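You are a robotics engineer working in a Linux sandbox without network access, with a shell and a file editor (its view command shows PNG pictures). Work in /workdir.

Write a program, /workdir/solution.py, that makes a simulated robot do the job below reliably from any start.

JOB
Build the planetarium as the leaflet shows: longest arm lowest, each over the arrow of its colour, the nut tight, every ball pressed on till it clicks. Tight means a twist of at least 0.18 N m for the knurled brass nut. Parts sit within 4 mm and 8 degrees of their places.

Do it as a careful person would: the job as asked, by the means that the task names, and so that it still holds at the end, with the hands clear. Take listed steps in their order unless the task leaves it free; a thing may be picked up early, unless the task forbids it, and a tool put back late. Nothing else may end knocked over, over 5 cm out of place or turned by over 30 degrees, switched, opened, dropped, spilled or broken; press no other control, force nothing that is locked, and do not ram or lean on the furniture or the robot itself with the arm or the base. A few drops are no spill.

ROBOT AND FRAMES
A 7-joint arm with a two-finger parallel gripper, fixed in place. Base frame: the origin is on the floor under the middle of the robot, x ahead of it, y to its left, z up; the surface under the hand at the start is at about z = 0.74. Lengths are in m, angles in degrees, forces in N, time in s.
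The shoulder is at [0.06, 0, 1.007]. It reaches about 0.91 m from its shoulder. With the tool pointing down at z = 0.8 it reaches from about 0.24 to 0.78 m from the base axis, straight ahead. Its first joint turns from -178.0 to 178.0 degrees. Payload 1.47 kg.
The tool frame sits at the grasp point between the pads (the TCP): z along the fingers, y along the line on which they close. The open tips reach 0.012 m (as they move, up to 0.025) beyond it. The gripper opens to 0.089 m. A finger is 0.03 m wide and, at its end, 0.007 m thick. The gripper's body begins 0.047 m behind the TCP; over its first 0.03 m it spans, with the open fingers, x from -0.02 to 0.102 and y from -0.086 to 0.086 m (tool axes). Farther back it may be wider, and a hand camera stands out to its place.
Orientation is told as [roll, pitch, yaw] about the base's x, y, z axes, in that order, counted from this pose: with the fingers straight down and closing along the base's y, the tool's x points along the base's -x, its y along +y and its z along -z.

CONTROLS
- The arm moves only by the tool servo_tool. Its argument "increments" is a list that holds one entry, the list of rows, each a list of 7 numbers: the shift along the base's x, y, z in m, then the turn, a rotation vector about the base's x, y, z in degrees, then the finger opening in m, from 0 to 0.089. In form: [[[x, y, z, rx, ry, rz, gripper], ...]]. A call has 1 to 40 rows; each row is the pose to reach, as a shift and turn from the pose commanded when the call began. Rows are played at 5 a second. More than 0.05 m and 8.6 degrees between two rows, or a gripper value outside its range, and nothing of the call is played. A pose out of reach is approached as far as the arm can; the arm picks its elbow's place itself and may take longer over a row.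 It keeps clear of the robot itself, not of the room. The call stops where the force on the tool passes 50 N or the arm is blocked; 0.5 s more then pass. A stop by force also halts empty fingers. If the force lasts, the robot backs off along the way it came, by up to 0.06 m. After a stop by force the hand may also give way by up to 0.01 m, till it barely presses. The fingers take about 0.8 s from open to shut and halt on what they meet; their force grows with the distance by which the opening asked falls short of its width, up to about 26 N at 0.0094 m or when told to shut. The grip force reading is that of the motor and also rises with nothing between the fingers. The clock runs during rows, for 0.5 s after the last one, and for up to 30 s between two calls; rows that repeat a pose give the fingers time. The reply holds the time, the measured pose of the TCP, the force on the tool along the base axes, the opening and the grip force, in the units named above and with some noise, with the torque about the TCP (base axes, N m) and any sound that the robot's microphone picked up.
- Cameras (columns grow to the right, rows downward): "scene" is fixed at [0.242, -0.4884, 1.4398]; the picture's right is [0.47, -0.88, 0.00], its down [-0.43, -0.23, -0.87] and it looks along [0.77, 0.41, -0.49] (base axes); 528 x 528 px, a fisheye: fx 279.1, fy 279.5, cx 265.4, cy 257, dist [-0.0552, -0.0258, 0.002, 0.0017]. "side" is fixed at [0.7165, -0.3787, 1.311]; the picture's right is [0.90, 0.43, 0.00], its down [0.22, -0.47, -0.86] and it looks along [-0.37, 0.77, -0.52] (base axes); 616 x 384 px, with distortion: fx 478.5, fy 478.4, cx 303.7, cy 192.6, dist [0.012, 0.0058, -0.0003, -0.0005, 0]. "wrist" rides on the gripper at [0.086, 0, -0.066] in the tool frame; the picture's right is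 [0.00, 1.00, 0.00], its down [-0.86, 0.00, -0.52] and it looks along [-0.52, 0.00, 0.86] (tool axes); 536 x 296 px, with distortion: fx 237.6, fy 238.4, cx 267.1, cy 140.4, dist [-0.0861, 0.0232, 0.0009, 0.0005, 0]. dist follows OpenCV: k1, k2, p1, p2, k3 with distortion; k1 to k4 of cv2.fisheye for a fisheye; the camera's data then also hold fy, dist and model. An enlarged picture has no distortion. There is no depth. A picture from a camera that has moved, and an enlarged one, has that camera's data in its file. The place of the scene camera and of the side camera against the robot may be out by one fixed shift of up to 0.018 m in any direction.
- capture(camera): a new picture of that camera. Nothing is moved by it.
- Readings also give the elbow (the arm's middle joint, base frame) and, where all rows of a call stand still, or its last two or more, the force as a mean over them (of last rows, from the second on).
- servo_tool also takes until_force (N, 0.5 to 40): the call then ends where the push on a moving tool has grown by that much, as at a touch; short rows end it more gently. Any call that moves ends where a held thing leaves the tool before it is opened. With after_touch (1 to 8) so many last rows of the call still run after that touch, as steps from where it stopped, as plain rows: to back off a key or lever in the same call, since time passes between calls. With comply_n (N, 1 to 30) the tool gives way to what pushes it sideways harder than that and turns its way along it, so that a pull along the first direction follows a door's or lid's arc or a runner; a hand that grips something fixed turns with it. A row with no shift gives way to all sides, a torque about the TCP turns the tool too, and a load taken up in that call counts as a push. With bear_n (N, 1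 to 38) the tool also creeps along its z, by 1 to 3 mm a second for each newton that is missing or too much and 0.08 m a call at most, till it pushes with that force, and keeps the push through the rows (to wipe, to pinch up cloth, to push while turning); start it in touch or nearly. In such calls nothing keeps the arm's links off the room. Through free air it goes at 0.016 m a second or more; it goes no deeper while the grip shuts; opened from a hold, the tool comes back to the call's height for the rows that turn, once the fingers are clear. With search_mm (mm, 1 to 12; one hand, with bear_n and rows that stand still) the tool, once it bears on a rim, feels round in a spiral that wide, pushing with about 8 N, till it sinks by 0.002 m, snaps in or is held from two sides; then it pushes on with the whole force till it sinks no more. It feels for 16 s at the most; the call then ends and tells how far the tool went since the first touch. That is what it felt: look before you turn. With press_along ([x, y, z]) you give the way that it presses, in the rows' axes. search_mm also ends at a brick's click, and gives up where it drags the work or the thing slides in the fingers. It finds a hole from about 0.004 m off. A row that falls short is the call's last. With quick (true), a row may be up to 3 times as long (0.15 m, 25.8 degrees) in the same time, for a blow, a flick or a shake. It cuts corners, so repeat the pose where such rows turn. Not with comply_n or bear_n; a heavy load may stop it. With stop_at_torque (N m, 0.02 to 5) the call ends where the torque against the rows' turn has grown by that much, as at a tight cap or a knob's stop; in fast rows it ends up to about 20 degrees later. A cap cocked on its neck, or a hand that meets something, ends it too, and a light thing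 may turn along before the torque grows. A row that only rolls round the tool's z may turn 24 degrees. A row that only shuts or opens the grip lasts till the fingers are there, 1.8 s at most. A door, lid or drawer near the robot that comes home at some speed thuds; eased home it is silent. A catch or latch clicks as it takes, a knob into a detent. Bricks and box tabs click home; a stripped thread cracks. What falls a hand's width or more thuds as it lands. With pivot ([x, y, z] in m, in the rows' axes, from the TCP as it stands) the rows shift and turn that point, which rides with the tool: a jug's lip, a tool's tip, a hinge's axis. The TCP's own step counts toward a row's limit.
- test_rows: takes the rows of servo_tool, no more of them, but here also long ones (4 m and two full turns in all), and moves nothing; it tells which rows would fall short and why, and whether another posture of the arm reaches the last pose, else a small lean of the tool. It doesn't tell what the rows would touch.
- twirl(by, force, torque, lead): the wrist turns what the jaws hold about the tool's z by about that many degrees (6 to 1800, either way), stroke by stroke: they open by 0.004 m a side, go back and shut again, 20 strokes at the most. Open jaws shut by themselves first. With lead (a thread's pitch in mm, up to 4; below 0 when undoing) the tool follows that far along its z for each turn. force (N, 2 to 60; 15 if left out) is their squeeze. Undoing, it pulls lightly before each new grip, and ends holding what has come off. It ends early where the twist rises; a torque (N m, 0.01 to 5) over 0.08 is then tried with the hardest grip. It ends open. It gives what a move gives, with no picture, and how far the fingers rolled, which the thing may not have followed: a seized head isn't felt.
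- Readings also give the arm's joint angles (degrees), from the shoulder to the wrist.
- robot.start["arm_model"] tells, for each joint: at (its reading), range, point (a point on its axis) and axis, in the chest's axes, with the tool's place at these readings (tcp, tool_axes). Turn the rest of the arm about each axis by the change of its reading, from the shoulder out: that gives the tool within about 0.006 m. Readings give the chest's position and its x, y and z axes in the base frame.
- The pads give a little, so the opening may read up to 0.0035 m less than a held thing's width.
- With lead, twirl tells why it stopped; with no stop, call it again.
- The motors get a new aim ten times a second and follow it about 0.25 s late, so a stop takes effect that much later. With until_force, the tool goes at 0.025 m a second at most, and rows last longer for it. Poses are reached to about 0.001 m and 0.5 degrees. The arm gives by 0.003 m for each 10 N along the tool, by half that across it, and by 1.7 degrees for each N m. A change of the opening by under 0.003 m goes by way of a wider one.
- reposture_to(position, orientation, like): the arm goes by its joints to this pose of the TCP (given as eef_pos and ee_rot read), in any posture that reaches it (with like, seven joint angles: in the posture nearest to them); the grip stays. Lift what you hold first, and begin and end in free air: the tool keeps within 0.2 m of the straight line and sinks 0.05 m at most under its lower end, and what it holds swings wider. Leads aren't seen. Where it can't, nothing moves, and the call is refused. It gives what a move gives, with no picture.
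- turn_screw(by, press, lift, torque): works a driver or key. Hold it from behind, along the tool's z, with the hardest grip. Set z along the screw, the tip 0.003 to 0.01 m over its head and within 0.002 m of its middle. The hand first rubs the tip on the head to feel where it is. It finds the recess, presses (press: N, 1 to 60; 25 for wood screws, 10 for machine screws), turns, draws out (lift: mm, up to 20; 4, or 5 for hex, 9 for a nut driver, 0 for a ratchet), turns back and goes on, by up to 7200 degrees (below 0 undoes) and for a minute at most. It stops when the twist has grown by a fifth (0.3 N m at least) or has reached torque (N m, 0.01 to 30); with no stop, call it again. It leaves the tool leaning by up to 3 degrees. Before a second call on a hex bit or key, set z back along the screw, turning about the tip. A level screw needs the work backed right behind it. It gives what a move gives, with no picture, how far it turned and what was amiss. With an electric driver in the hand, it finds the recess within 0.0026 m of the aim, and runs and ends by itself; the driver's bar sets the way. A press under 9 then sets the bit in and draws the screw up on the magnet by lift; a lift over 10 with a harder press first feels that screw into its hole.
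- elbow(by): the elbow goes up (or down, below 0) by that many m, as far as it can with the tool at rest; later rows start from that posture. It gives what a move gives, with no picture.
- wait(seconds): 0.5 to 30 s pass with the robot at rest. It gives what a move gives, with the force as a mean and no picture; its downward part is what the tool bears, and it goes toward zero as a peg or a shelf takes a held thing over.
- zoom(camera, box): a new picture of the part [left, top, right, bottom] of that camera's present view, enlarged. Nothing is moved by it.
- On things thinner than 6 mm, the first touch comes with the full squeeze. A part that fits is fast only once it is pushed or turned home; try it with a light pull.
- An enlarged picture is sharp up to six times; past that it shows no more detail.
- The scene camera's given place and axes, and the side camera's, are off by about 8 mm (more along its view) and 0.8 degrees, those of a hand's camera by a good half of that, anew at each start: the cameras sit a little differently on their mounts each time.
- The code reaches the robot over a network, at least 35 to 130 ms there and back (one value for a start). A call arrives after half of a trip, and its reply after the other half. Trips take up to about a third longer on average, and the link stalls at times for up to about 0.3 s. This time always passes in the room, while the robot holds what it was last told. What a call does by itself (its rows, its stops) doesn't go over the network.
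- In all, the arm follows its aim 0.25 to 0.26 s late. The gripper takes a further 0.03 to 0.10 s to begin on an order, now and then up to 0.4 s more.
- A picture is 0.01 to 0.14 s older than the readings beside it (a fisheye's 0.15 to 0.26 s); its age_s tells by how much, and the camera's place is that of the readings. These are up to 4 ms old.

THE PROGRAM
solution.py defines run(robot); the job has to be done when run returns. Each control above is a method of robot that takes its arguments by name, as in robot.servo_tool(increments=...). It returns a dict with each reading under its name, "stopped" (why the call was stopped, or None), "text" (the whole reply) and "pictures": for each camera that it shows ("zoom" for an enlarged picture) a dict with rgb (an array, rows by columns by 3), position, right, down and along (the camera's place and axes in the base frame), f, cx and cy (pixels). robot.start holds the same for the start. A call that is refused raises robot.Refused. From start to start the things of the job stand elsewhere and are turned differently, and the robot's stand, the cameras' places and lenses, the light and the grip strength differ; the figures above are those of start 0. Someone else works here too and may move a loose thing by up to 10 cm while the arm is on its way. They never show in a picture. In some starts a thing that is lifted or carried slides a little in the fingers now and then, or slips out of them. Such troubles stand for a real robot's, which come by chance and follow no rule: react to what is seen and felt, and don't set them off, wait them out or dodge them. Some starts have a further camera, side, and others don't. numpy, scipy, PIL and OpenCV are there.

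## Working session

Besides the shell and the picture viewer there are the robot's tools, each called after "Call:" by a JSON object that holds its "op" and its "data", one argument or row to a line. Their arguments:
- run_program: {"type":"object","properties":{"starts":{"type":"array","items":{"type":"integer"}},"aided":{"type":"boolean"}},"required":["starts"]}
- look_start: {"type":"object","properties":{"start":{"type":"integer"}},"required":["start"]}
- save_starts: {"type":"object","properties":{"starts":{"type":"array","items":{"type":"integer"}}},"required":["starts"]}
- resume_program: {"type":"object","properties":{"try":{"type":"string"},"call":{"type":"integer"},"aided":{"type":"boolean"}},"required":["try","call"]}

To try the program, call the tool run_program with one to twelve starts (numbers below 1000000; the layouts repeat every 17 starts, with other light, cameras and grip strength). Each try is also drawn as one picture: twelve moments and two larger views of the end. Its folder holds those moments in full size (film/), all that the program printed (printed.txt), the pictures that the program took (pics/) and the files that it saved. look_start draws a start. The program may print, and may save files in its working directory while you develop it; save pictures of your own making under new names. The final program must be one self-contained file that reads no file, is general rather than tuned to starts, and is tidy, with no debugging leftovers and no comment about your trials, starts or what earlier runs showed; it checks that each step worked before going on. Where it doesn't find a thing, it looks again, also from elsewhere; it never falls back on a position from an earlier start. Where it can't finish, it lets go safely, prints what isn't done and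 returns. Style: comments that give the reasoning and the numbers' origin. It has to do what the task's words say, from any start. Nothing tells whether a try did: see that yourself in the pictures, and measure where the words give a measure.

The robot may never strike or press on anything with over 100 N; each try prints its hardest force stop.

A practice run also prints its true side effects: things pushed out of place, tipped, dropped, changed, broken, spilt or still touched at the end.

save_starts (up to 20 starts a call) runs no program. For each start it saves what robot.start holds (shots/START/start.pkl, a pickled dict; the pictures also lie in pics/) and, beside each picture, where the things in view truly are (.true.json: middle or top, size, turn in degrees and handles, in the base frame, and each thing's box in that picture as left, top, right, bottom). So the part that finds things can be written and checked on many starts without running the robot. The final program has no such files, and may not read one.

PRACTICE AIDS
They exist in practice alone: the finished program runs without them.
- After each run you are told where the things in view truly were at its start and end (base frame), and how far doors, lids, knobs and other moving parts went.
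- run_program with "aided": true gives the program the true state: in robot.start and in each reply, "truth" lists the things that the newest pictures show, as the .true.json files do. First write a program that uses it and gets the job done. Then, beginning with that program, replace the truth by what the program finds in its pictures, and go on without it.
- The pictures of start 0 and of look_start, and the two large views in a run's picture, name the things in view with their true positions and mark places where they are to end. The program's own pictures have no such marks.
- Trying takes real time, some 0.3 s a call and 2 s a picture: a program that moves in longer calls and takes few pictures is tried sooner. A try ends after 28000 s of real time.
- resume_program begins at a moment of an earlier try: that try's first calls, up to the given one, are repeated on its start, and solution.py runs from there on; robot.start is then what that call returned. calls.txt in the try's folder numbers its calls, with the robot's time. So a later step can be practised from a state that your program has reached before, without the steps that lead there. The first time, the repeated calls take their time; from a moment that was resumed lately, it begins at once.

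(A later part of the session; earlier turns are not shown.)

```bash
cd /workdir; cat src/40_camera.py src/45_map.py
```

```text
# ------------------------------------------------------------------ the hand camera

class View:
    """An undistorted picture, with the hand's state when it was taken."""

    def __init__(self, camera, picture):
        self.source = camera
        self.rgb = np.ascontiguousarray(picture["rgb"])
        self.height, self.width = self.rgb.shape[:2]
        self.f, self.centre = picture["f"], np.array([picture["cx"], picture["cy"]])
        axes = rot(rotvec(np.array([picture[k] for k in ("right", "down", "along")]).T))
        self.told = pose(axes, 1000 * np.array(picture["position"])) @ inverse(MOUNT)
        self.gap = camera.hand.gap

    @property
    def tool(self):
        bias = self.source.bias
        return pose(rot(-bias[3:]) @ self.told[:3, :3], self.told[:3, 3] - bias[:3])

    @property
    def eye(self):
        return self.tool @ self.source.mount

    def project(self, points):
        """Pixels of points given in the camera's frame."""
        return self.centre + self.f * points[..., :2] / np.maximum(points[..., 2:], 5)

    def pixels(self, points):
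        return self.project(apply(inverse(self.eye), points))

    def inside(self, pixels, margin=0):
        return ((pixels >= margin) & (pixels <= (self.width - 1 - margin, self.height - 1 - margin))).all(-1)

    def on_plane(self, pixels, height):
        eye = self.eye
        rays = np.concatenate([(pixels - self.centre) / self.f, np.ones_like(pixels[..., :1])], -1) @ eye[:3, :3].T
        return eye[:3, 3] + rays * ((height - eye[2, 3]) / np.minimum(rays[..., 2], -0.05))[..., None]

    def depths(self, things=(), grow=1.5):
        """For each pixel, how near the fingers or any of the things come in front of the camera."""
        seen = inverse(self.eye)
        bodies = [apply(inverse(self.source.mount), corners(*box)) for box in hand_boxes(self.gap)[:6]]
        for thing in things:
            C = seen @ thing.pose if thing.grip is None else inverse(self.source.mount) @ thing.grip
            bodies += [apply(C, solid) for solid in thing.cover(inverse(C)[:3, 3])]
        depth = np.full((self.height, self.width), 1e4, np.float32)
        for body in sorted(bodies, key=lambda b: -b[:, 2].min()):
            near, pixels = body[:, 2].min(), self.project(body)
            if body[:, 2].max() > 10 and (pixels.max(0) > 0).all() and (pixels.min(0) < (self.width, self.height)).all():
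                hull = cv2.convexHull(pixels.round().astype(np.int32))
                cv2.fillConvexPoly(depth, hull, float(near))
                width = 2 * grow * self.f / max(body[:, 2].mean(), 60)
                cv2.polylines(depth, [hull], True, float(near), max(1, int(width)))
        return depth

    def outline(self, part, C):
        """Points on the edges that the part shows when its pose in the camera's frame is C,
        and the outward normal of each in the picture."""
        union = np.zeros((self.height, self.width), np.uint8)
        loops = []
        for solid in part.solids(inverse(C)[:3, 3]):
            pixels = self.project(apply(C, solid))
            hull = cv2.convexHull(pixels.astype(np.float32), returnPoints=False)[:, 0]
            cv2.fillConvexPoly(union, (16 * pixels[hull]).round().astype(np.int32), 1, shift=4)
            loops.append((solid[hull], True))
        points, normals = [np.empty((0, 3))], [np.empty((0, 2))]
        for loop, silhouette in loops + [(mark, False) for mark in part.marks]:
            pixels = self.project(apply(C, loop))
            sides = np.roll(pixels, -1, 0) - pixels
            along = np.concatenate([[0], np.cumsum(norm(sides))])
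            at = np.arange(1, min(along[-1], 2e4), 3.)
            side = np.searchsorted(along, at) - 1
            share = ((at - along[side]) / norm(sides[side]))[:, None]
            p = loop[side] * (1 - share) + np.roll(loop, -1, 0)[side] * share
            n = unit(sides[side])[:, ::-1] * (1, -1)
            uv = self.project(apply(C, p))
            n *= np.sign(((uv - pixels.mean(0)) * n).sum(1))[:, None]
            keep = self.inside(uv, 5)
            if silhouette:
                keep &= sample(union, uv + 2.5 * n, cv2.INTER_NEAREST) == 0
            elif len(loop) < 8:         # corners blur
                keep &= np.minimum(at - along[side], along[side + 1] - at) > 3
            points.append(p[keep])
            normals.append(n[keep])
        return np.vstack(points), np.vstack(normals)

    def nearest_edge(self, pixels, normals, reach):
        """How far along each normal the best edge lies, and its contrast. A change of hue
        counts more than one of brightness, which shadows make too."""
        steps = np.arange(-reach - 2, reach + 2.1, 0.5)
        grid = pixels[:, None] + steps[:, None] * normals[:, None]
        across = normals[:, None, ::-1] * (1, -1)
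        image = self.rgb.astype(np.float32)
        profile = sum(sample(image, grid + k * across) for k in (-1, 0, 1)) / 3
        change, level = profile[:, 5:] - profile[:, :-5], (profile[:, 5:] + profile[:, :-5]) / 2
        shade = (change * unit(level + 8)).sum(-1)
        contrast = np.sqrt(6 * (change ** 2).sum(-1) - 5 * shade ** 2 + 1e-9) / np.sqrt(norm(level) + 30)
        middles = (steps[5:] + steps[:-5]) / 2
        best = (contrast * (1 - 0.3 * (middles / reach) ** 2))[:, 1:-1].argmax(1) + 1
        a, b, c = (contrast[np.arange(len(best)), best + k] for k in (-1, 0, 1))
        offset = middles[best] + 0.25 * np.clip((a - c) / np.minimum(a - 2 * b + c, -1e-6), -2, 2)
        return offset, b * ((b >= a * 0.97) & (b >= c * 0.97))

    def gradients(self, blur):
        """The squares xx, xy and yy of the picture's relative change per pixel, hue counting most."""
        image = cv2.GaussianBlur(np.log(self.rgb + np.float32(8)), (0, 0), blur)
        gy, gx = np.gradient(2.5 * image - 1.5 * image.mean(-1, keepdims=True), axis=(0, 1))
        return np.stack([(gx * gx).mean(-1), (gx * gy).mean(-1), (gy * gy).mean(-1)], -1)

    def plan(self, image, corner, shape, scale, height):
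        """The picture, or an image of its size, redrawn as a map of a level plane
        (columns along x, rows along y, scale mm a pixel)."""
        seen = inverse(self.eye)
        K = np.array([[self.f, 0, self.centre[0]], [0, self.f, self.centre[1]], [0, 0, 1]])
        H = K @ np.column_stack([scale * seen[:3, :2], apply(seen, (*corner[:2], height))])
        return cv2.warpPerspective(image, H, shape[::-1], flags=cv2.INTER_LINEAR | cv2.WARP_INVERSE_MAP)


def sample(image, pixels, how=cv2.INTER_LINEAR):
    """The image's values at any array of pixel positions."""
    flat = np.asarray(pixels, np.float32).reshape(-1, 2)
    grid = np.resize(flat, (len(flat) // 1000 + 1, 1000, 2)) if len(flat) else np.zeros((1, 1, 2), np.float32)
    values = cv2.remap(image, grid, None, how, borderMode=cv2.BORDER_REPLICATE)
    return values.reshape(-1, *image.shape[2:])[:len(flat)].reshape(pixels.shape[:-1] + image.shape[2:])


def edge_strength(gradients, pixels, normals, faint):
    """0 to 1 for how clearly an edge with that normal runs through each pixel."""
    (nx, ny), (xx, xy, yy) = np.moveaxis(normals, -1, 0), np.moveaxis(sample(gradients, pixels), -1, 0)
    across = xx * nx * nx + 2 * xy * nx * ny + yy * ny * ny
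    return across / (across + 5 * (xx + yy - across) + faint ** 2)


def snap(part, T, view, reach):
    """The pose, shifted on the level by up to reach mm (an arm's end swings by half that),
    at which the part's outline lies best on the edges in a view."""
    points, normals = view.outline(part, inverse(view.eye) @ T)
    if len(points) < 8:
        return T
    thin = len(points) // 120 + 1
    gradients = view.gradients(max(0.8, 0.7 * view.f / norm(T[:3, 3] - view.eye[:3, 3])))
    shifts = np.pad(grid(reach, 1.).reshape(-1, 2), ((0, 0), (0, 1)))
    best = (-1, T)
    for turn in np.degrees(np.linspace(-1, 1, 7) * reach / 2 / part.length) if isinstance(part, Arm) else [0]:
        turned = pose(rot(turn * Z) @ T[:3, :3], T[:3, 3])
        pixels = view.pixels(apply(turned, points[::thin]) + shifts[:, None])
        score = edge_strength(gradients, pixels, normals[::thin], 0.03).mean(1) - 0.05 * norm(shifts) / reach
        if score.max() > best[0]:
            best = score.max(), shifted(turned, shifts[score.argmax()])
    return best[1]


def match_edges(part, views, placed, sigma, slack, others=()):
    """Fit a part's edges to pictures. placed(x, view) gives the part's pose in the camera's
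    frame for the unknowns x, which are expected within sigma; slack is how many mm the
    edges may be out at first. Returns x and the share of the edges that was found."""
    sigma = np.asarray(sigma, float)
    x = np.zeros(len(sigma))
    depths = [view.depths(others) for view in views]
    share = 0.
    for narrowing in (1, 0.7, 0.45, 0.3, 0.15, 0, 0):
        slopes, misses, weights, scales = [], [], [], []
        for view, depth in zip(views, depths):
            C = placed(x, view)
            points, normals = view.outline(part, C)
            seen = apply(C, points)
            clear = sample(depth, view.project(seen), cv2.INTER_NEAREST) > seen[:, 2] + 3
            if clear.sum() < 8:
                continue
            points, normals, pixels = points[clear], normals[clear], view.project(seen[clear])
            zoom = view.f / seen[clear, 2].mean()
            reach = max(2.5, part.roughness * zoom, narrowing * slack * zoom)
            offset, contrast = view.nearest_edge(pixels, normals, round(2 * reach) / 2)
            slopes.append(np.column_stack([((view.project(apply(placed(x + 0.01 * e, view), points)) - pixels)
                                            * normals).sum(1) / 0.01 for e in np.eye(len(x))]))
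            misses.append(offset)
            weights.append(np.clip(contrast / 1.5 - 0.3, 0, 1))
            scales.append(np.full(len(offset), reach / 4))
        if not slopes:
            return x, 0.
        J, miss, weight, scale = map(np.concatenate, (slopes, misses, weights, scales))
        step = np.zeros(len(x))
        for k in (3, 2, 1.4, 1, 1):
            # Neighbouring points err together: about ten count as one independent reading.
            w = 0.1 * weight / (scale ** 2 + ((miss - J @ step) / k) ** 2)
            step = np.linalg.solve(J.T @ (w[:, None] * J) + np.diag(sigma ** -2), J.T @ (w * miss) - x / sigma ** 2)
        x = x + step
        share = np.mean((weight > 0.3) & (np.abs(miss - J @ step) < 2 * scale))
    return x, share


def nudged(T, x, axes=np.eye(3)):
    """The pose shifted by x[:3] and turned about its origin by x[3:], both in the given axes."""
    return pose(rot(axes @ x[3:6]) @ T[:3, :3], T[:3, 3] + axes @ x[:3])


def fit(part, T, views, sigma, slack, others=(), axes=np.eye(3)):
    """Refine the pose of a part that stands still while the views are taken."""
    seen = {view: inverse(view.eye) for view in views}
    x, share = match_edges(part, views, lambda x, view: seen[view] @ nudged(T, x, axes), sigma, slack, others)
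    return nudged(T, x, axes), share


def fit_in_hand(part, grip, view, sigma, slack, axes):
    """Refine the pose of the held part in the tool frame."""
    seen = inverse(view.source.mount)
    x, share = match_edges(part, [view], lambda x, view: seen @ nudged(grip, x, axes), sigma, slack)
    return nudged(grip, x, axes), share


def directions(spacing, about=Z, within=180):
    """Evenly spread directions, about spacing degrees apart, in a cone."""
    share = (1 - np.cos(np.radians(within))) / 2
    k = np.arange(int(41253 * share / spacing ** 2)) + 0.5
    z = 1 - 2 * share * k / len(k)
    return (heading(137.508 * k) * np.sqrt(1 - z ** 2)[:, None] + z[:, None] * Z) @ swing(Z, about).T


def stub_evidence(ball, view, centre, ways, others=()):
    """For each way in which a ball's stub might point (in the camera's frame, like the centre):
    the mm of its outline that show as edges in the view, less those that should and don't."""
    zoom = view.f / centre[2]
    gradients = view.gradients(max(0.8, 0.3 * zoom))
    depths, eye = view.depths(others), unit(-centre)
    evidence = []
    for way in np.array_split(ways[:, None], len(ways) // 1500 + 1):
        aside = unit(np.cross(way, eye + 1e-6))
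        nearer, facing = np.cross(aside, way), way @ eye
        pieces = []     # points from the centre, their stretch of outline, whether the stub itself shows them
        for radius, out, n, faces in [(5, ball.depth, 24, 0), (2.2, ball.depth, 12, 0.3)] + ball.flange:
            cos, sin = heading(np.arange(n) * 360 / n).T[:2, :, None]
            shown = (facing > faces) | ((sin.T > 0) & (faces == 0))
            pieces.append((out * way + radius * (cos * aside + sin * nearer),
                           (cos * nearer - sin * aside) * 2 * np.pi * radius / n, shown))
        for side in (5, -5):
            points = (ball.depth - np.arange(0.5, 4)[:, None]) * way + side * aside
            pieces.append((points, way + 0 * points, np.ones(points.shape[:2], bool)))
        points, stretch, shown = (np.concatenate(part, 1) for part in zip(*pieces))
        # The ball hides what is behind it, and its own limb proves nothing.
        sight = unit(centre + points)
        off_limb = norm(np.cross(centre, sight)) - ball.radius
        shown &= (off_limb > 0.7) | ((off_limb < -0.7) & ((points * sight).sum(-1) < 0))
        pixels = view.project(centre + points)
        shown &= view.inside(pixels, 2) & (sample(depths, pixels, cv2.INTER_NEAREST) > centre[2] + points[..., 2])
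        tangent = (view.project(centre + points + stretch) - pixels) / zoom
        strength = edge_strength(gradients, pixels, unit(tangent)[..., ::-1] * (1, -1), 0.17 / zoom)
        evidence.append((shown * norm(tangent) * (strength - 0.4)).sum(1))
    return np.concatenate(evidence)


class Camera:
    def __init__(self, hand):
        self.hand = hand
        self.lens = {k: v for k, v in hand.robot.start["pictures"]["wrist"].items() if k != "rgb"}
        self.size = np.array(hand.robot.start["pictures"]["wrist"]["rgb"].shape[1::-1])
        self.mount, self.balance = MOUNT, np.ones(3)
        self.biases, self.bias = [], np.zeros(6)

    def take(self, box=None):
        box = (0, 0, *self.size) if box is None else box
        reply = self.hand.robot.zoom(camera="wrist", box=[int(b) for b in box])
        view = View(self, reply["pictures"]["zoom"])
        # A picture's stated place is finer and fresher than the last move's reading,
        # but lies off it by a constant, which is averaged out here.
        T = self.hand.pose
        self.biases.append([*(view.told - T)[:3, 3], *rotvec(view.told[:3, :3] @ T[:3, :3].T)])
        self.bias = np.median(self.biases, 0)
        return view

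    def raw_pixels(self, points, tool):
        """Where points lie in the camera's own, distorted picture."""
        seen = apply(inverse(tool @ self.mount), points)
        flat = np.clip(seen[..., :2] / np.maximum(seen[..., 2:], 5), -1.5, 1.5)
        r2, lens = (flat ** 2).sum(-1, keepdims=True), self.lens
        flat *= 1 + lens["dist"][0] * r2 + lens["dist"][1] * r2 ** 2
        return flat * lens["f"] + (lens["cx"], lens["cy"])

    def frame(self, points, margin):
        """An enlarged picture that holds the points, with a margin in mm round them."""
        points = np.atleast_2d(points)
        pixels = self.raw_pixels(points, self.hand.pose)
        distance = norm(points - apply(self.hand.pose, self.mount[:3, 3])).min()
        low, high = pixels.min(0), pixels.max(0)
        # Enlarging more than six times shows nothing more.
        half = self.size / 2 * np.clip(((high - low + 2 * margin * self.lens["f"] / distance) / self.size).max(), 1 / 6, 1)
        middle = np.clip((low + high) / 2, half, self.size - half)
        return self.take(np.concatenate([middle - half, middle + half]).round())

    def viewpoint(self, target, distance, yaw, lean, up=10, right=0):
        """The tool pose that has the target so many degrees off the picture's middle."""
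        R = pointing_down(yaw, lean)
        ray = self.mount[:3, :3] @ unit(np.array([np.tan(np.radians(right)), -np.tan(np.radians(up)), 1]))
        return pose(R, target - R @ (self.mount[:3, 3] + distance * ray))


# ------------------------------------------------------------------ maps of the table

def tone(rgb, balance=1.):
    """Hue and, as a third value, brightness on a scale where like steps are alike in weight."""
    rgb = np.asarray(rgb, np.float32) * np.float32(balance) + 4
    total = rgb.sum(-1)
    return np.stack([100 * rgb[..., 0] / total, 100 * rgb[..., 2] / total, 8 * np.log(total)], -1)


def shares(hue):
    return np.array([hue[0], 100 - hue[0] - hue[1], hue[1]])


def likeness(tones, hue, spread=1.):
    """0 to 1 for how well tones match a hue or a range of hues. Sheen pales a colour,
    so more is allowed that way."""
    ends = np.float32(hue).reshape(-1, 2)
    span, away = ends[-1] - ends[0], ends.mean(0) - np.float32(PAPER) + 1e-3
    off, along = tones[..., :2] - ends[0], unit(away)
    if span.any():
        off -= np.clip(off @ span / (span @ span), 0, 1)[..., None] * span
    paler = off @ along / float(1.7 + 0.17 * norm(away))
    aside = off @ (along[::-1] * np.float32((1, -1))) / float(1.5 + 0.05 * norm(away))
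    return np.exp(-(paler ** 2 + aside ** 2) / (2 * spread ** 2))


def distinct(a, b):
    """0 to 1 for how clearly two tones differ."""
    square = ((a - b) ** 2).sum(-1)
    return square / (square + 9)


def grid(radius, scale):
    span = np.arange(-int(radius / scale), int(radius / scale) + 1) * scale
    return np.stack(np.meshgrid(span, span), -1).astype(np.float32)


def slid(image, step):
    """The image that holds, at each pixel, the value found one step (columns, rows) away."""
    return cv2.warpAffine(image, np.column_stack([np.eye(2), step]), image.shape[1::-1],
                          flags=cv2.INTER_LINEAR | cv2.WARP_INVERSE_MAP)


def peaks(score, spacing, count):
    """(column, row) of the highest local maxima."""
    rows, columns = np.nonzero((score > 0) & (score >= cv2.dilate(score, np.ones((spacing, spacing), np.uint8))))
    best = np.argsort(-score[rows, columns])[:count]
    return np.column_stack([columns[best], rows[best]])


class Map:
    """Views merged into one picture from above, true to scale at the height where
    hubs and small balls lie."""

    def __init__(self, views, height, low, high, hiding=(), scale=1.5):
        self.views, self.contrasts = views, None
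        self.corner, self.scale, self.height = np.array(low[:2], float), scale, height
        shape = tuple(int(n) for n in (np.subtract(high, low)[1::-1] / scale))
        total, weights = np.zeros(shape + (3,), np.float32), np.zeros(shape, np.float32)
        for view in views:
            # Each view counts most in its middle, and not at all where the table is hidden.
            clear = np.pad(view.depths(hiding) > 1e3, 1).astype(np.uint8)
            weight = (cv2.distanceTransform(clear, cv2.DIST_L2, 3)[1:-1, 1:-1] / 100) ** 3
            shrink = scale * view.f / (view.eye[2, 3] - height)
            rgb = cv2.GaussianBlur(view.rgb, (0, 0), shrink / 2.5) if shrink > 1.5 else view.rgb
            weight = view.plan(weight, self.corner, shape, scale, height)
            total += weight[..., None] * view.plan(rgb, self.corner, shape, scale, height)
            weights += weight
        self.known = weights > 1e-4
        total /= np.maximum(weights, 1e-4)[..., None]
        self.tones = tone(cv2.GaussianBlur(total, (0, 0), 0.7), views[0].source.balance)

    def pixels(self, points):
        return (np.asarray(points)[..., :2] - self.corner) / self.scale

    def places(self, pixels, z=0.):
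        xy = self.corner + self.scale * np.asarray(pixels, float)
        return np.concatenate([xy, np.full(xy.shape[:-1] + (1,), z)], -1)

    def witnesses(self, place):
        """The views that show a place on the map, the most squarely first."""
        point = np.array([*place[:2], self.height])
        margin = {view: np.minimum(view.pixels(point), (view.width, view.height) - view.pixels(point)).min()
                  for view in self.views}
        return sorted((view for view in self.views if margin[view] > 12), key=margin.get, reverse=True)

    def patches(self, mask, closing, opening, least):
        """Outlines of the large regions of a mask, in mm; closing and opening in mm, least in mm^2."""
        mask = (mask & self.known).astype(np.uint8)
        for how, size in ((cv2.MORPH_OPEN, 4), (cv2.MORPH_CLOSE, closing), (cv2.MORPH_OPEN, opening)):
            mask = cv2.morphologyEx(mask, how, (norm(grid(size / 2, self.scale)) <= size / 2).astype(np.uint8))
        outlines = [self.places(c[:, 0])[:, :2].astype(np.float32)
                    for c in cv2.findContours(mask, cv2.RETR_EXTERNAL, cv2.CHAIN_APPROX_SIMPLE)[0]]
        return sorted((c for c in outlines if cv2.contourArea(c) > least), key=cv2.contourArea, reverse=True)

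    def rectangle(self, inside, outside, half, open_side=False):
        """The pose of the rectangle that best has the one mask in it and the other round it
        (but for its +y side, if that is open), and the mean agreement, up to 1."""
        coarse = 6.
        inside, outside = (cv2.resize((mask & self.known).astype(np.float32), None, None, self.scale / coarse,
                                      self.scale / coarse, cv2.INTER_AREA) for mask in (inside, outside))
        offsets = grid(norm(half) + 30, coarse)
        best = (0, None)
        for yaw in range(0, 360 if open_side else 180, 3):
            local = offsets @ rot(yaw * Z)[:2, :2].astype(np.float32)
            depth = (half - np.abs(local)).min(-1)
            within = ((depth > 0) & (depth < 50)).astype(np.float32)
            band = ((depth <= 0) & (depth > -20) & ~(open_side & (local[..., 1] > half[1]))).astype(np.float32)
            score = (cv2.filter2D(inside - outside / 2, -1, within / within.sum(), borderType=cv2.BORDER_CONSTANT)
                     + cv2.filter2D(outside - inside / 2, -1, band / band.sum(), borderType=cv2.BORDER_CONSTANT)) / 2
            _, value, _, spot = cv2.minMaxLoc(score)
            if value > best[0]:
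                best = value, pose(rot(yaw * Z), self.places((np.add(spot, 0.5) * coarse / self.scale) - 0.5))
        return best[::-1]

    def region(self, polygon):
        mask = np.zeros(self.known.shape, np.uint8)
        return cv2.fillPoly(mask, [self.pixels(polygon).round().astype(np.int32)], 1) > 0

    def edges(self):
        """For six directions, how clearly the tone changes over 4 mm that way."""
        if self.contrasts is None:
            steps = 2.2 / self.scale * heading(np.arange(0, 180, 30))[:, :2]
            self.contrasts = [distinct(slid(self.tones, step), slid(self.tones, -step)) for step in steps]
        return self.contrasts

    def footprint(self, spheres, margin):
        mask = np.zeros(self.known.shape, np.uint8)
        for (column, row), radius in zip(self.pixels(spheres).round().astype(int), spheres[:, 3]):
            cv2.circle(mask, (int(column), int(row)), int((radius + margin) / self.scale), 1, -1)
        return mask > 0

    def discs(self, part, ground, allowed, count):
        """The likeliest places of a round thing of the part's hue and size, with their scores.
        ground masks what such a thing may stand on, allowed where its middle may be."""
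        radius = part.top[0]
        if isinstance(part, Ball):      # seen aslant and from nearer, a ball covers more of the map
            radius *= 1.03 + radius / 400
        hole = 17.5 if isinstance(part, Ring) else 7.5 if isinstance(part, Arm) else 0
        distance = norm(grid(radius, self.scale))
        kernel = ((distance >= hole) & (distance <= 0.85 * radius)).astype(np.float32)
        match = cv2.filter2D(likeness(self.tones, part.hue, 1.1), -1, kernel / kernel.sum())
        steps = (radius / self.scale * heading(np.arange(0, 360, 30))[:, :2]).round()
        rim = sum(slid(self.edges()[k % 6], step) for k, step in enumerate(steps)) / 12
        score = rim * np.sqrt(np.maximum(match, 0)) * allowed
        found = []
        for column, row in peaks(score, int(radius / self.scale) | 1, 6 * count):
            place = self.places((column, row))
            inner = sample(self.tones, self.pixels(place + circle((hole + 1.4 * radius) / 2.2, n=16)))
            round_about = self.pixels(place + circle(radius + 6, n=16))
            stands_out = distinct(inner[:, None], sample(self.tones, round_about)).mean()
            standing = sample(ground.astype(np.float32), round_about).mean()
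            found.append((score[row, column] * match[row, column] ** 0.5 * stands_out * min(1, 0.1 + 1.4 * standing), place))
        found.sort(key=lambda entry: -entry[0])
        return [entry for entry in found[:count] if entry[0] > max(0.04, 0.3 * found[0][0])]

    def beam(self, arm, hub):
        """The direction in which a beam of the arm's hue and length leaves a hub, and how clear it is."""
        yaws = np.arange(0, 360, 1.5)
        middle = hub + np.arange(18, arm.length, 3.)[:, None, None] * heading(yaws)
        on, left, right = (sample(self.tones, self.pixels(middle + d * heading(yaws + 90))) for d in (0, 9, -9))
        score = (likeness(on, arm.hue, 1.6) ** 0.5 * np.minimum(distinct(on, left), distinct(on, right))).mean(0)
        score = ndimage.gaussian_filter1d(score, 1, mode="wrap")
        return yaws[score.argmax()], score.max()
```

```bash
cd /workdir; cat src/50_survey.py src/55_look.py
```

```text
# ------------------------------------------------------------------ finding things

def spot_chart(view, table, hiding=()):
    """A rough pose of the chart in a view, or None: eight bright spots in a ring,
    whose colours come in the arrows' order."""
    scale, height = 3., table + CHART
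    corner = view.on_plane(np.array([view.width / 2, view.height / 2]), height)[:2] - 600
    clear = view.depths(hiding) > 1e3
    rgb = view.plan(cv2.blur(view.rgb, (2, 2)), corner, (400, 400), scale, height)
    known = view.plan(clear.astype(np.float32), corner, (400, 400), scale, height)
    light = np.log(rgb.max(-1) + np.float32(10))
    offsets = grid(90, scale)
    ring = (np.abs(norm(offsets) - 66) < 7).astype(np.float32)
    ring /= ring.sum()
    wave = ring * np.exp(8j * np.radians(bearing(offsets)))
    wave -= ring * wave.sum()
    eightfold = cv2.filter2D(light, -1, wave.real) + 1j * cv2.filter2D(light, -1, wave.imag)
    score = (np.abs(eightfold) * (cv2.filter2D(known, -1, ring) > 0.7)).astype(np.float32)
    wanted = np.array([ARROW_HUE[colour] for colour in ARROWS])
    for column, row in peaks(score, 15, 4):
        yaw = np.angle(eightfold[row, column], deg=True) / 8
        spots = (column, row) + 66 / scale * heading(yaw + 45 * np.arange(8))[:, :2]
        hues = tone(sample(rgb, spots))[:, :2]
        shown = np.nonzero(sample(known, spots) > 0.5)[0]
        if score[row, column] < 0.08 or len(shown) < 6:
            continue
        agreement = [np.corrcoef(*((h - h.mean(0)).ravel() for h in (hues[shown], wanted[shown - k])))[0, 1] for k in range(8)]
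        if max(agreement) > 0.9:
            return pose(rot((yaw + 45 * np.argmax(agreement)) * Z), (*(corner + scale * np.array([column, row])), table))
    return None


class Scene:
    """The robot and what it knows of the table."""

    def __init__(self, robot):
        self.hand = Hand(robot)
        self.camera = Camera(self.hand)
        self.room = Room(self.hand)
        self.chart = Chart()
        self.post = Post(self.chart)
        self.arms = {colour: Arm(colour) for colour in ARMS}
        self.balls = {colour: Ball(colour) for colour in RADIUS}
        self.nut, self.ring = Nut(), Ring()
        self.parts = [*self.arms.values(), self.nut, *self.balls.values(), self.ring]      # in the leaflet's order
        self.room.things = {thing.name: thing for thing in [self.chart, self.post] + self.parts}

    def azimuth(self, point):
        return bearing(point - self.hand.chain.shoulder)

    def overhead(self, azimuth, out=520, height=420):
        """A pose high over the table with the camera turned sideways, so that the picture's
        width spans the arm's reach and its upper half, clear of the fingers, looks straight down."""
        spot = self.hand.chain.shoulder * (1, 1, 0) + out * heading(azimuth) + self.room.table * Z
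        side = 90 if self.hand.joints[6] > 0 else -90
        return self.camera.viewpoint(spot, height, azimuth + side, 16, up=15)

    def find_chart(self):
        """Look for the base from high up, first where it was last seen."""
        first = self.azimuth((self.hand.pose if self.chart.pose is None else self.chart.pose)[:3, 3])
        held = [part for part in self.parts if part.grip is not None]
        for turn in (None, 0, 12, -12, 25, 50, 75, -25, -50, -75, 100, -100):
            if turn is None or self.room.travel(self.overhead(first + turn)):
                T = spot_chart(self.camera.take(), self.room.table, held)
                if T is not None:
                    return self.move_model(T)
        raise Trouble("the star chart was not found")

    def move_model(self, T):
        """The base is found at a new pose; what is built on it has gone along."""
        for part in self.parts:
            if part.seated:
                part.pose = T @ inverse(self.chart.pose) @ part.pose
        self.chart.pose = T

    def calibrate(self):
        """Measure how the camera really sits on the hand, along with the chart's pose.
        The views differ in side, slant, distance and the chart's place in the picture,
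        so that no error of the one can pass for an error of the other."""
        chart, camera = self.chart, self.camera
        camera.mount = MOUNT
        stations = [(25, -25, 300, 6, -10), (40, -8, 400, 15, 25), (60, -28, 380, 3, 22),
                    (80, 25, 300, 14, -24), (90, -20, 300, 6, -20), (100, 40, 380, 14, 25),
                    (120, 8, 270, 10, 15), (145, 25, 380, 15, -25), (165, 42, 330, 14, 15)]
        middle, side, views = apply(chart.pose, CHART * Z), np.sign(self.hand.joints[6] + 1e-3), []
        for turn, lean, distance, up, right in stations:
            yaw = self.azimuth(middle) + side * turn
            if any(self.room.travel(camera.viewpoint(middle, distance, yaw, k * lean, up, side * right), rest=3)
                   for k in (1, 0.6)):
                views.append(camera.frame(apply(chart.pose, circle(85, CHART)), 15))
        rough = [spot_chart(view, self.room.table) for view in views]
        if sum(T is not None for T in rough) < 5:
            return False
        start = [T for T in rough if T is not None][-1]
        start[:3, 3] = np.median([T[:3, 3] for T in rough if T is not None], 0)
        chart.pose = start
        for slack in (10, 3):
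            T, mount = chart.pose, camera.mount
            x, share = match_edges(chart, views, lambda x, view: inverse(view.tool @ nudged(mount, x[6:])) @ nudged(T, x),
                                   (20, 20, 20, 0.01, 0.01, 5, 8, 8, 8, 2, 2, 2), slack, [self.post])
            chart.pose, camera.mount = nudged(T, x), nudged(mount, x[6:])
        log("calibrated", share, chart.pose[:3, 3], bearing(chart.pose[:3, 0]), (camera.mount - MOUNT)[:3, 3])
        if share < 0.9:     # someone may have moved the base meanwhile
            return False
        self.room.table = chart.pose[2, 3]
        self.balance(views)
        return True

    def sweep(self, azimuths, **where):
        """Pictures of the table, two side by side from each station."""
        now = self.azimuth(self.hand.pose[:3, 3])
        views = []
        for azimuth in sorted(azimuths, reverse=bool(now > np.mean(azimuths))):
            if self.room.travel(self.overhead(azimuth, **where), OPEN):
                views += [self.camera.take(np.array(box) * np.tile(self.camera.size, 2))
                          for box in ((0, 0, 0.54, 0.54), (0.46, 0, 1, 0.54))]
        return views

    def balance(self, views):
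        """Gains that bring the arrows to their listed hues."""
        spots = apply(self.chart.pose, [heading(45. * k) * 66 + circle(3, CHART, n=8) for k in range(8)])
        seen = np.array([np.median(sample(view.rgb, view.pixels(spots)), 1) for view in views]) + 4
        wanted = np.array([shares(ARROW_HUE[colour]) for colour in ARROWS])
        ratios = np.log(wanted / seen).reshape(-1, 3)
        self.camera.balance = np.exp(np.median(ratios - ratios.mean(1, keepdims=True), 0))

    def rebalance(self, plan):
        """The light on the chart may differ a little from that on the table, so the wood has the last word."""
        seen = np.median(plan.tones[(likeness(plan.tones, WOOD, 1.5) > 0.3) & plan.known], 0)
        log("wood", seen)
        self.camera.balance = self.camera.balance * shares(WOOD) / shares(seen)

    def map_fixtures(self, plan):
        """Enter the trays with their pegs, the leaflet and the cloths."""
        room, tones, views = self.room, plan.tones, plan.views
        wood = likeness(tones, WOOD, 1.2) > 0.4
        light = tones[..., 2] - np.median(tones[..., 2][wood & plan.known])
        slate = (likeness(tones, SLATE, 1.2) > 0.45) & (light > -10) & (light < 1) & (tones[..., 1] > 28.2)
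        paper = (tones[..., 0] < 40.5) & (light > -1.5) & ~slate
        pegs = [(x, y) for x in (-102, -34, 34, 102) for y in (-70, 0, 70)]
        for tray in (Tray("peg tray", 230, pegs), Tray("plain tray", 270, [])):
            T, agreement = plan.rectangle(slate, wood, tray.half)
            log(tray.name, agreement)
            if agreement > 0.6:
                tray.pose, share = fit(tray, shifted(T, room.table * Z), views, (8, 8, 0.01, 0.01, 0.01, 3), 8)
                log(tray.pose[:3, 3], bearing(tray.pose[:3, 0]), share)
                room.things[tray.name] = tray
                room.trays.append(tray)
                slate &= ~plan.region(apply(tray.pose, tray.marks[0]))
        leaflet = Leaflet()
        T, agreement = plan.rectangle(paper, wood & ~paper, np.array([212, 55]), open_side=True)
        log("leaflet", agreement)
        if agreement > 0.5:
            T = shifted(T, room.table * Z - 55 * T[:3, 1])
            leaflet.pose, share = fit(leaflet, T, views, (10, 10, 0.01, 0.01, 0.01, 3), 14, axes=T[:3, :3])
            log(leaflet.pose[:3, 3], bearing(leaflet.pose[:3, 0]), rotvec(T[:3, :3].T @ leaflet.pose[:3, :3]), share)
            room.things[leaflet.name] = leaflet
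        # Any other large coloured patch is taken for a heap of cloth, up to 50 mm high.
        coloured = (norm(tones[..., :2] - WOOD) > 9.5) & (norm(tones[..., :2] - SLATE) > 7)
        for k, outline in enumerate(plan.patches(coloured, 14, 50, 8000)):
            depth = cv2.distanceTransform(plan.region(outline).astype(np.uint8), cv2.DIST_L2, 3)[::10, ::10] * plan.scale
            rows, columns = np.nonzero(depth > 8)
            radii = np.minimum(depth[rows, columns], 25)
            middles = plan.places(10 * np.column_stack([columns, rows]), room.table) + radii[:, None] * Z
            room.things[f"cloth {k}"] = Cloth(f"cloth {k}", np.column_stack([middles, radii]))

    def merge(self, views):
        """A map of what the views show of the table, within the arm's reach."""
        shoulder = self.hand.chain.shoulder
        middles = [self.azimuth(view.eye[:3, 3]) for view in views]
        sector = np.vstack([shoulder + r * heading(np.linspace(min(middles) - 20, max(middles) + 20, 30))
                            for r in (150, 950)])
        tall = [thing for thing in self.room.things.values() if thing.seated or isinstance(thing, Leaflet)]
        return Map(views, self.room.table + 11, sector.min(0), sector.max(0), tall)

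    def whole_table(self):
        """The parts lie within 65 degrees of the base, as seen from the shoulder."""
        return self.azimuth(self.chart.pose[:3, 3]) + np.arange(-70, 71, 14)

    def map_table(self):
        views = self.sweep(self.whole_table())
        self.rebalance(self.merge(views))
        self.map_fixtures(self.merge(views))
        plan = self.merge(views)
        self.locate(self.parts, plan)
        # A part can be set down for a new grip on bare wood or well inside a tray. The floor
        # has the wood's hue too, so only what lies between things on the table counts.
        standing = [thing.spheres()[:, :2] for thing in self.room.things.values()
                    if thing.pose is not None and (thing not in self.parts or thing.merit > 0.5)]
        standing += [apply(tray.pose, tray.marks[0])[:, :2] for tray in self.room.trays]
        level = plan.region(cv2.convexHull(np.vstack(standing).astype(np.float32))[:, 0])
        level &= (likeness(plan.tones, WOOD, 1.5) > 0.3) & plan.known
        level = cv2.blur(level.astype(np.float32), (50, 50)) > 0.8
        for tray in self.room.trays:
            level &= ~plan.region(apply(tray.pose, tray.marks[0] * (*(1 + 35 / tray.half), 1)))
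            level |= plan.region(apply(tray.pose, tray.marks[0] * (*(1 - 40 / tray.half), 1)))
        self.spots = plan.places(14 * np.argwhere(level[::14, ::14])[:, ::-1])
        self.spots[:, 2] = self.room.ground(self.spots)
        self.room.fog = 0
        keep(self, views)

    def lying(self, part, place, yaw=0.):
        """The pose of a part that rests at a place."""
        lift = part.radius + 1.5 if isinstance(part, Ball) else 10 * isinstance(part, Ring)
        return pose(rot(yaw * Z), (*place[:2], self.room.ground(place) + lift))

    def candidates(self, part, plan, ground, allowed):
        """(merit, pose) for the places in a map where the part's edges can be fitted."""
        found = []
        for score, place in plan.discs(part, ground, allowed, 4):
            yaw, beam = plan.beam(part, place) if isinstance(part, Arm) else (0, 1)
            views = plan.witnesses(place)[:2]
            if beam < 0.3 or not views or any(merit > 1.15 * score ** 0.4 for merit, _ in found):
                continue
            # What stands higher than the map's plane is drawn shifted in it.
            height = self.lying(part, place)[2, 3] + part.top[1]
            place = views[0].on_plane(views[0].pixels(np.array([*place[:2], plan.height])), height)
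            T = snap(part, self.lying(part, place, yaw), views[0], 0.4 * part.top[0] + 4)
            T, share = fit(part, T, views, (4, 4, 1.5, 0.3, 0.3, 4 * isinstance(part, Arm) + 0.1), 2)
            log("   cand", part.name, T[:3, 3], share, score, beam)
            found.append((share * score ** 0.4, T))
        return found

    def locate(self, parts, plan, thresholds=(0.5, 0.2)):
        """Give each of the parts its best place in the map, no place twice, and its other
        places as leads. Returns the parts that found no place; they keep their poses."""
        ground = likeness(plan.tones, WOOD, 1.3) > 0.35
        for tray in self.room.trays:
            ground |= plan.region(apply(tray.pose, tray.marks[0] * (1.03, 1.03, 1)))
        allowed = cv2.blur((ground & plan.known).astype(np.float32), (50, 50)) > 0.25
        allowed &= cv2.erode(plan.known.astype(np.uint8), np.ones((7, 7), np.uint8)) > 0
        pegs = np.vstack([np.empty((0, 4))] + [tray.spheres() for tray in self.room.trays])
        for thing in self.room.things.values():
            if thing.pose is not None and thing.merit > 0.4 and not (thing in parts or thing in self.room.trays):
                allowed &= ~plan.footprint(thing.spheres()[thing.spheres()[:, 2] < self.room.table + 30], 1)
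        # The second round looks again for those whose likeliest places were all other things.
        parts = list(parts)
        for least in thresholds:
            found = []
            for part in parts:
                part.oriented = True        # most balls stand upright
                barred = part.ruled_out if isinstance(part, Ring) else np.vstack([part.ruled_out, pegs])
                found += [(merit, part, T) for merit, T in
                          self.candidates(part, plan, ground, allowed & ~plan.footprint(barred, 0)) if merit > 0.2]
            # A small part's outline may fit some piece of a large one, so size counts too.
            for merit, part, T in sorted(found, key=lambda e: -50 * e[0] - e[1].length - e[1].top[0]):
                if not sample(allowed.astype(np.uint8), plan.pixels(T[:3, 3]), cv2.INTER_NEAREST):
                    continue
                if part not in parts:
                    part.leads.append(T)
                    log("lead", part.name, merit, T[:3, 3])
                elif merit > least:
                    part.pose, part.merit, part.leads = T, merit, []
                    parts.remove(part)
                    log("found", part.name, T[:3, 3], bearing(T[:3, 0]), merit)
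                    if merit > 0.4:
                        allowed &= ~plan.footprint(part.spheres(), 3)
        return parts


class Lookout(Scene):
    """Close looks at single things."""

    def others(self, part):
        return [thing for thing in self.room.things.values()
                if thing is not part and (thing.pose is not None or thing.grip is not None)]

    def loose(self):
        return [part for part in self.parts if not part.seated and part.grip is None]

    def picture(self, part, margin=8):
        """An enlarged picture of a part, wherever it is."""
        T = part.pose if part.grip is None else self.hand.pose @ part.grip
        points = part.beads[part.beads[:, 2] < 20] if isinstance(part, Arm) and part.grip is None else part.beads
        if part.grip is not None and isinstance(part, Arm):
            points = points[norm(apply(part.grip, points[:, :3])) < 60]
        return self.camera.frame(apply(T, points[:, :3]), margin + points[:, 3].max())

    def hidden(self, tools, targets, size, skip):
        """For each tool pose, how much of a target of that size is hidden: 0 if none, 1 at its middle."""
        spheres = self.room.spheres(skip)
        spheres = spheres[spheres[:, 2] + spheres[:, 3] > min(targets[0][2] + 5, 1000)]
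        free = []
        for T, target in zip(tools, targets):
            sight = apply(T, self.camera.mount[:3, 3]) - target
            along = np.clip((spheres[:, :3] - target) @ sight / (sight @ sight), 0.1, 1)
            free.append((norm(spheres[:, :3] - target - along[:, None] * sight) - spheres[:, 3]).min())
        return np.maximum(0, 1 - np.array(free) / size)

    def vantage(self, target, size, views, skip=()):
        """Go to the best of the views (cost, distance, yaw, lean, up) of a thing of that size.
        The more of it is hidden, the worse the view. The yaw taken, or None."""
        hand, room = self.hand, self.room
        poses = np.array([self.camera.viewpoint(target, *view[1:]) for view in views])
        joints, ok = hand.chain.solve(poses)
        costs = np.array([view[0] for view in views]) + hand.chain.strain(joints) / 2
        costs += np.abs(joints - hand.joints).max(1) / 100
        costs += 5 * self.hidden(poses, [target] * len(poses), size, skip)
        tries = 0
        for i in np.argsort(costs):
            if ok[i] and room.clearance(poses[i], OPEN, load=room.load)[0] >= 25 and room.arm_clearance(joints[i])[0] >= 15:
                if room.travel(poses[i], OPEN):
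                    return views[i][2]
                tries += 1
                if tries == 4:
                    break
        return None

    def look_down_on(self, place, size, skip=(), distance=330):
        """From 330 mm, a picture holds all that lies within a shove (100 mm) of the place."""
        views = [(abs(lean - 12) / 20 + extra / 60, distance + extra, yaw, lean, up) for yaw in np.arange(0, 360, 20)
                 for lean, up in ((12, 10), (24, 6), (-4, 10), (-20, 10)) for extra in (0, 60)]
        if self.vantage(place, size, views, skip) is None:
            return None
        return self.camera.frame(place + circle(125), 0)

    def confirm(self, part, views, reach=0.):
        """Refine the pose of a loose part that is within reach of it; False if its edges are not there."""
        T = snap(part, part.pose, views[-1], reach) if reach else part.pose
        sigma = 3, 3, 2 if isinstance(part, (Ball, Ring)) else 0.7, 0.2, 0.2, 2 * isinstance(part, Arm) + 0.01
        T, share = fit(part, T, views, sigma, 2.5, self.others(part))
        log("confirm", part.name, share, T[:3, 3], T[:3, 3] - part.pose[:3, 3], rotvec(T[:3, :3] @ part.pose[:3, :3].T))
        if share > 0.5:
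            part.pose, part.merit = T, 1.
        return share > 0.5

    def review(self, view):
        """Check the loose parts that should show in a view, and seek in it those that don't."""
        gone = [part for part in self.loose() if part.pose is None or (
            view.inside(view.pixels(part.pose[:3, 3]), 20)
            and fit(part, part.pose, [view], (3, 3, 2, 0.2, 0.2, 2), 3, self.others(part))[1] < 0.35)]
        log("review", [part.name for part in gone])
        if gone:
            self.locate(gone, self.merge([view]), (0.45,))

    def inspect(self, part):
        """Close views of a part that is at or near its supposed place, or None."""
        last = part.pose[:3, 3]
        view = self.look_down_on(last, part.top[0], [part.name])
        if view is None:
            return None
        self.review(view)
        if norm(part.pose[:3, 3] - last) > 40:
            self.look_down_on(part.pose[:3, 3], part.top[0], [part.name])
        views = [self.picture(part, 14)]
        seen = self.orient(part, views) if isinstance(part, Ball) else self.confirm(part, views, 6)
        return views if seen else None

    def find(self, part):
        """Close views of a loose part, wherever it has got to. If it is not where it was,
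        it is sought near by, then at its leads, then all over the table from two heights."""
        sweeps = [(None, {})] * (part.pose is not None) + [(self.whole_table(), {})] + [
            (self.whole_table() + 7, dict(out=out, height=330)) for out in (400, 680)]
        while True:
            if part.pose is not None:
                last = part.pose[:3, 3]
                views = self.inspect(part)
                if views:
                    part.ruled_out = Part.ruled_out
                    return views
                part.ruled_out = np.vstack([part.ruled_out, with_radius(part.pose[:3, 3], 5)])
                part.pose = None
            if part.leads and sweeps and sweeps[0][0] is not None:
                part.pose, part.merit = part.leads.pop(0), 0.
            elif sweeps:
                azimuths, where = sweeps.pop(0)
                views = self.sweep(self.azimuth(last) + np.array([-14, 0, 14]) if azimuths is None else azimuths, **where)
                if views:
                    self.locate([part], self.merge(views), (0.4 if azimuths is None else 0.2,))
            else:
                part.ruled_out = Part.ruled_out
                raise Trouble("it was not found")

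    def stub(self, ball, views, ways, doubt=0.):
        """The likeliest of the ways for the stub to point, and the evidence for it, less its doubt."""
        T = ball.pose if ball.grip is None else views[0].tool @ ball.grip
        evidence = sum(stub_evidence(ball, view, apply(inverse(view.eye), T[:3, 3]), ways @ view.eye[:3, :3],
                                     self.others(ball)) for view in views) - doubt
        return ways[evidence.argmax()], evidence.max()

    def orient(self, ball, views):
        """Find a ball's centre and its stub, from slanting views that are added to views.
        A ball on its stub stands higher than one that has tipped over, whose stub shows
        from some side; a faint sign of it is followed up from there. False if there is no such ball."""
        for ball.oriented in (True, False):
            if self.confirm(ball, views, 8):
                break
        else:
            return False
        ball.oriented, yaws, guess = False, [], None
        while not ball.oriented and len(yaws) < 6:
            sides = np.arange(0, 360, 15)
            dull = sum(np.maximum(0, (110 if guess is None else 50) - np.abs(wrap(sides - yaw))) for yaw in yaws) / 15
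            dull += 0 * sides if guess is None else np.abs(wrap(sides - bearing(-guess))) / 30
            options = [(cost + extra / 80 + abs(lean + 14) / 40, 190 + extra, yaw, lean, up) for yaw, cost in zip(sides, dull)
                       for lean, up in ((-14, -10), (-30, 6), (-4, -10)) for extra in (0, 70, 150)]
            yaws.append(self.vantage(ball.pose[:3, 3], ball.top[0] + 5, options, [ball.name]))
            if yaws[-1] is None:
                break
            views.append(self.picture(ball, 6))
            ball.pose, share = fit(ball, ball.pose, views, (3, 3, 3, 0.01, 0.01, 0.01), 3, self.others(ball))
            if share < 0.3:
                return False
            way, evidence = self.stub(ball, views, directions(np.degrees(0.6 / ball.depth)))
            centre = ball.pose[:3, 3]
            spare = centre[2] - self.room.ground(centre) - ball.depth
            log("orient", ball.name, share, "spare", spare, "tilt", angle_between(way, -Z), bearing(way), "evidence", evidence)
            if spare > -1.3 and (evidence < 14 or angle_between(way, -Z) < 15):
                way, ball.oriented = -Z, True
            elif len(yaws) > 1:
                agreed = guess is not None and angle_between(way, guess) < 10
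                ball.oriented = evidence > (16 - 2 * len(yaws) if agreed else 14)
            ball.pose, guess = pose(swing(-Z, way), centre), way if evidence > 5 else None
        if not ball.oriented:
            raise Trouble("it was not seen which way its stub points")
        return True

    def measure_chart(self, reaches=(0, 14)):
        """Measure the base from where the hand is; False if it is not seen at or near its place."""
        chart = self.chart
        view = self.camera.frame(apply(chart.pose, circle(80, CHART)), 5)
        for reach in reaches:
            T = snap(chart, chart.pose, view, reach) if reach else chart.pose
            T, share = fit(chart, T, [view], (4, 4, 0.1, 0.01, 0.01, 3), 4, self.others(chart))
            log("chart", share, T[:3, 3], T[:3, 3] - chart.pose[:3, 3], rotvec(T[:3, :3] @ chart.pose[:3, :3].T))
            if share > 0.7:
                self.move_model(T)
                return True
        return False

    def watch_model(self):
        """Measure the base from above, and seek it if someone has moved it."""
        for attempt in range(3):
            if attempt:
                self.find_chart()
            model = [name for name, thing in self.room.things.items() if thing.seated or thing is self.post]
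            self.look_down_on(apply(self.chart.pose, CHART * Z), 60, model, 360)
            if self.measure_chart():
                return
        raise Trouble("the base could not be measured")

    def measure_model(self, part):
        """Measure where the seat for a part is now; False if it is not seen. The base slides
        easily, and the square hole's play lets an arm point up to 2 degrees off its arrow."""
        seen = self.measure_chart()
        if isinstance(part, Ball):
            carrier = self.carrier(part)
            view = self.camera.frame(apply(carrier.pose, carrier.pins[part.colour] - 8 * Z), 20)
            sigma = (0.3, 0.3, 0.3, 0.2, 0.2, 2 if isinstance(carrier, Arm) else 0.01)
            T, share = fit(carrier, carrier.pose, [view], sigma, 5, self.others(carrier), carrier.pose[:3, :3])
            log("arm", carrier.name, share, (inverse(carrier.pose) @ T)[:3, 3], rotvec(carrier.pose[:3, :3].T @ T[:3, :3]), "pin", apply(T, carrier.pins[part.colour]) - apply(carrier.pose, carrier.pins[part.colour]))
            if share > 0.6:
                carrier.pose, seen = T, True
        return seen

    def carrier(self, ball):
        return self.nut if ball.colour == "sun" else self.arms["green" if ball.colour == "moon" else ball.colour]

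    def measure_grip(self, part):
        """Measure how the part sits in the fingers; False if it is not seen there. One picture
        tells little of the distance, so this relies on the part sliding only downward."""
        view, grip = self.picture(part), part.grip
        down = -view.tool[2, :3]
        axes = np.column_stack([unit(np.cross(Y, down)), Y, down])
        part.oriented = False
        sigma = (0.2, 0.5, 2, 0.5, 0.7, 1.5 * isinstance(part, Arm) + 0.01)
        best = 0
        for slid in (0, 4, 8):
            G, share = fit_in_hand(part, shifted(grip, slid * down), view, sigma, 3, axes)
            if share > best + 0.15:
                part.grip, best = G, share
        if isinstance(part, Ball):
            before = -(view.tool @ part.grip)[:3, 2]
            ways = directions(np.degrees(0.25 / part.depth), before, 30)
            way, evidence = self.stub(part, [view], ways, angle_between(ways, before) / 2)
            log("stub in hand", angle_between(way, before), evidence)
            if evidence > 6:
                part.grip[:3, :3] = swing(-part.grip[:3, 2], way @ view.tool[:3, :3]) @ part.grip[:3, :3]
            part.oriented = True
        G = part.grip
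        log("grip", part.name, best, G[:3, 3], (G[:3, 3] - grip[:3, 3]) @ axes, rotvec(G[:3, :3] @ grip[:3, :3].T), self.hand.gap)
        self.hold(part, G if best > 0.5 else grip)
        return best > 0.5

    def hold(self, part, grip):
        part.pose, part.grip = None, grip
        self.room.load = moved(grip, part.beads)

    def unhold(self, part):
        part.pose, part.grip = self.hand.pose @ part.grip, None
        self.room.load = None
```

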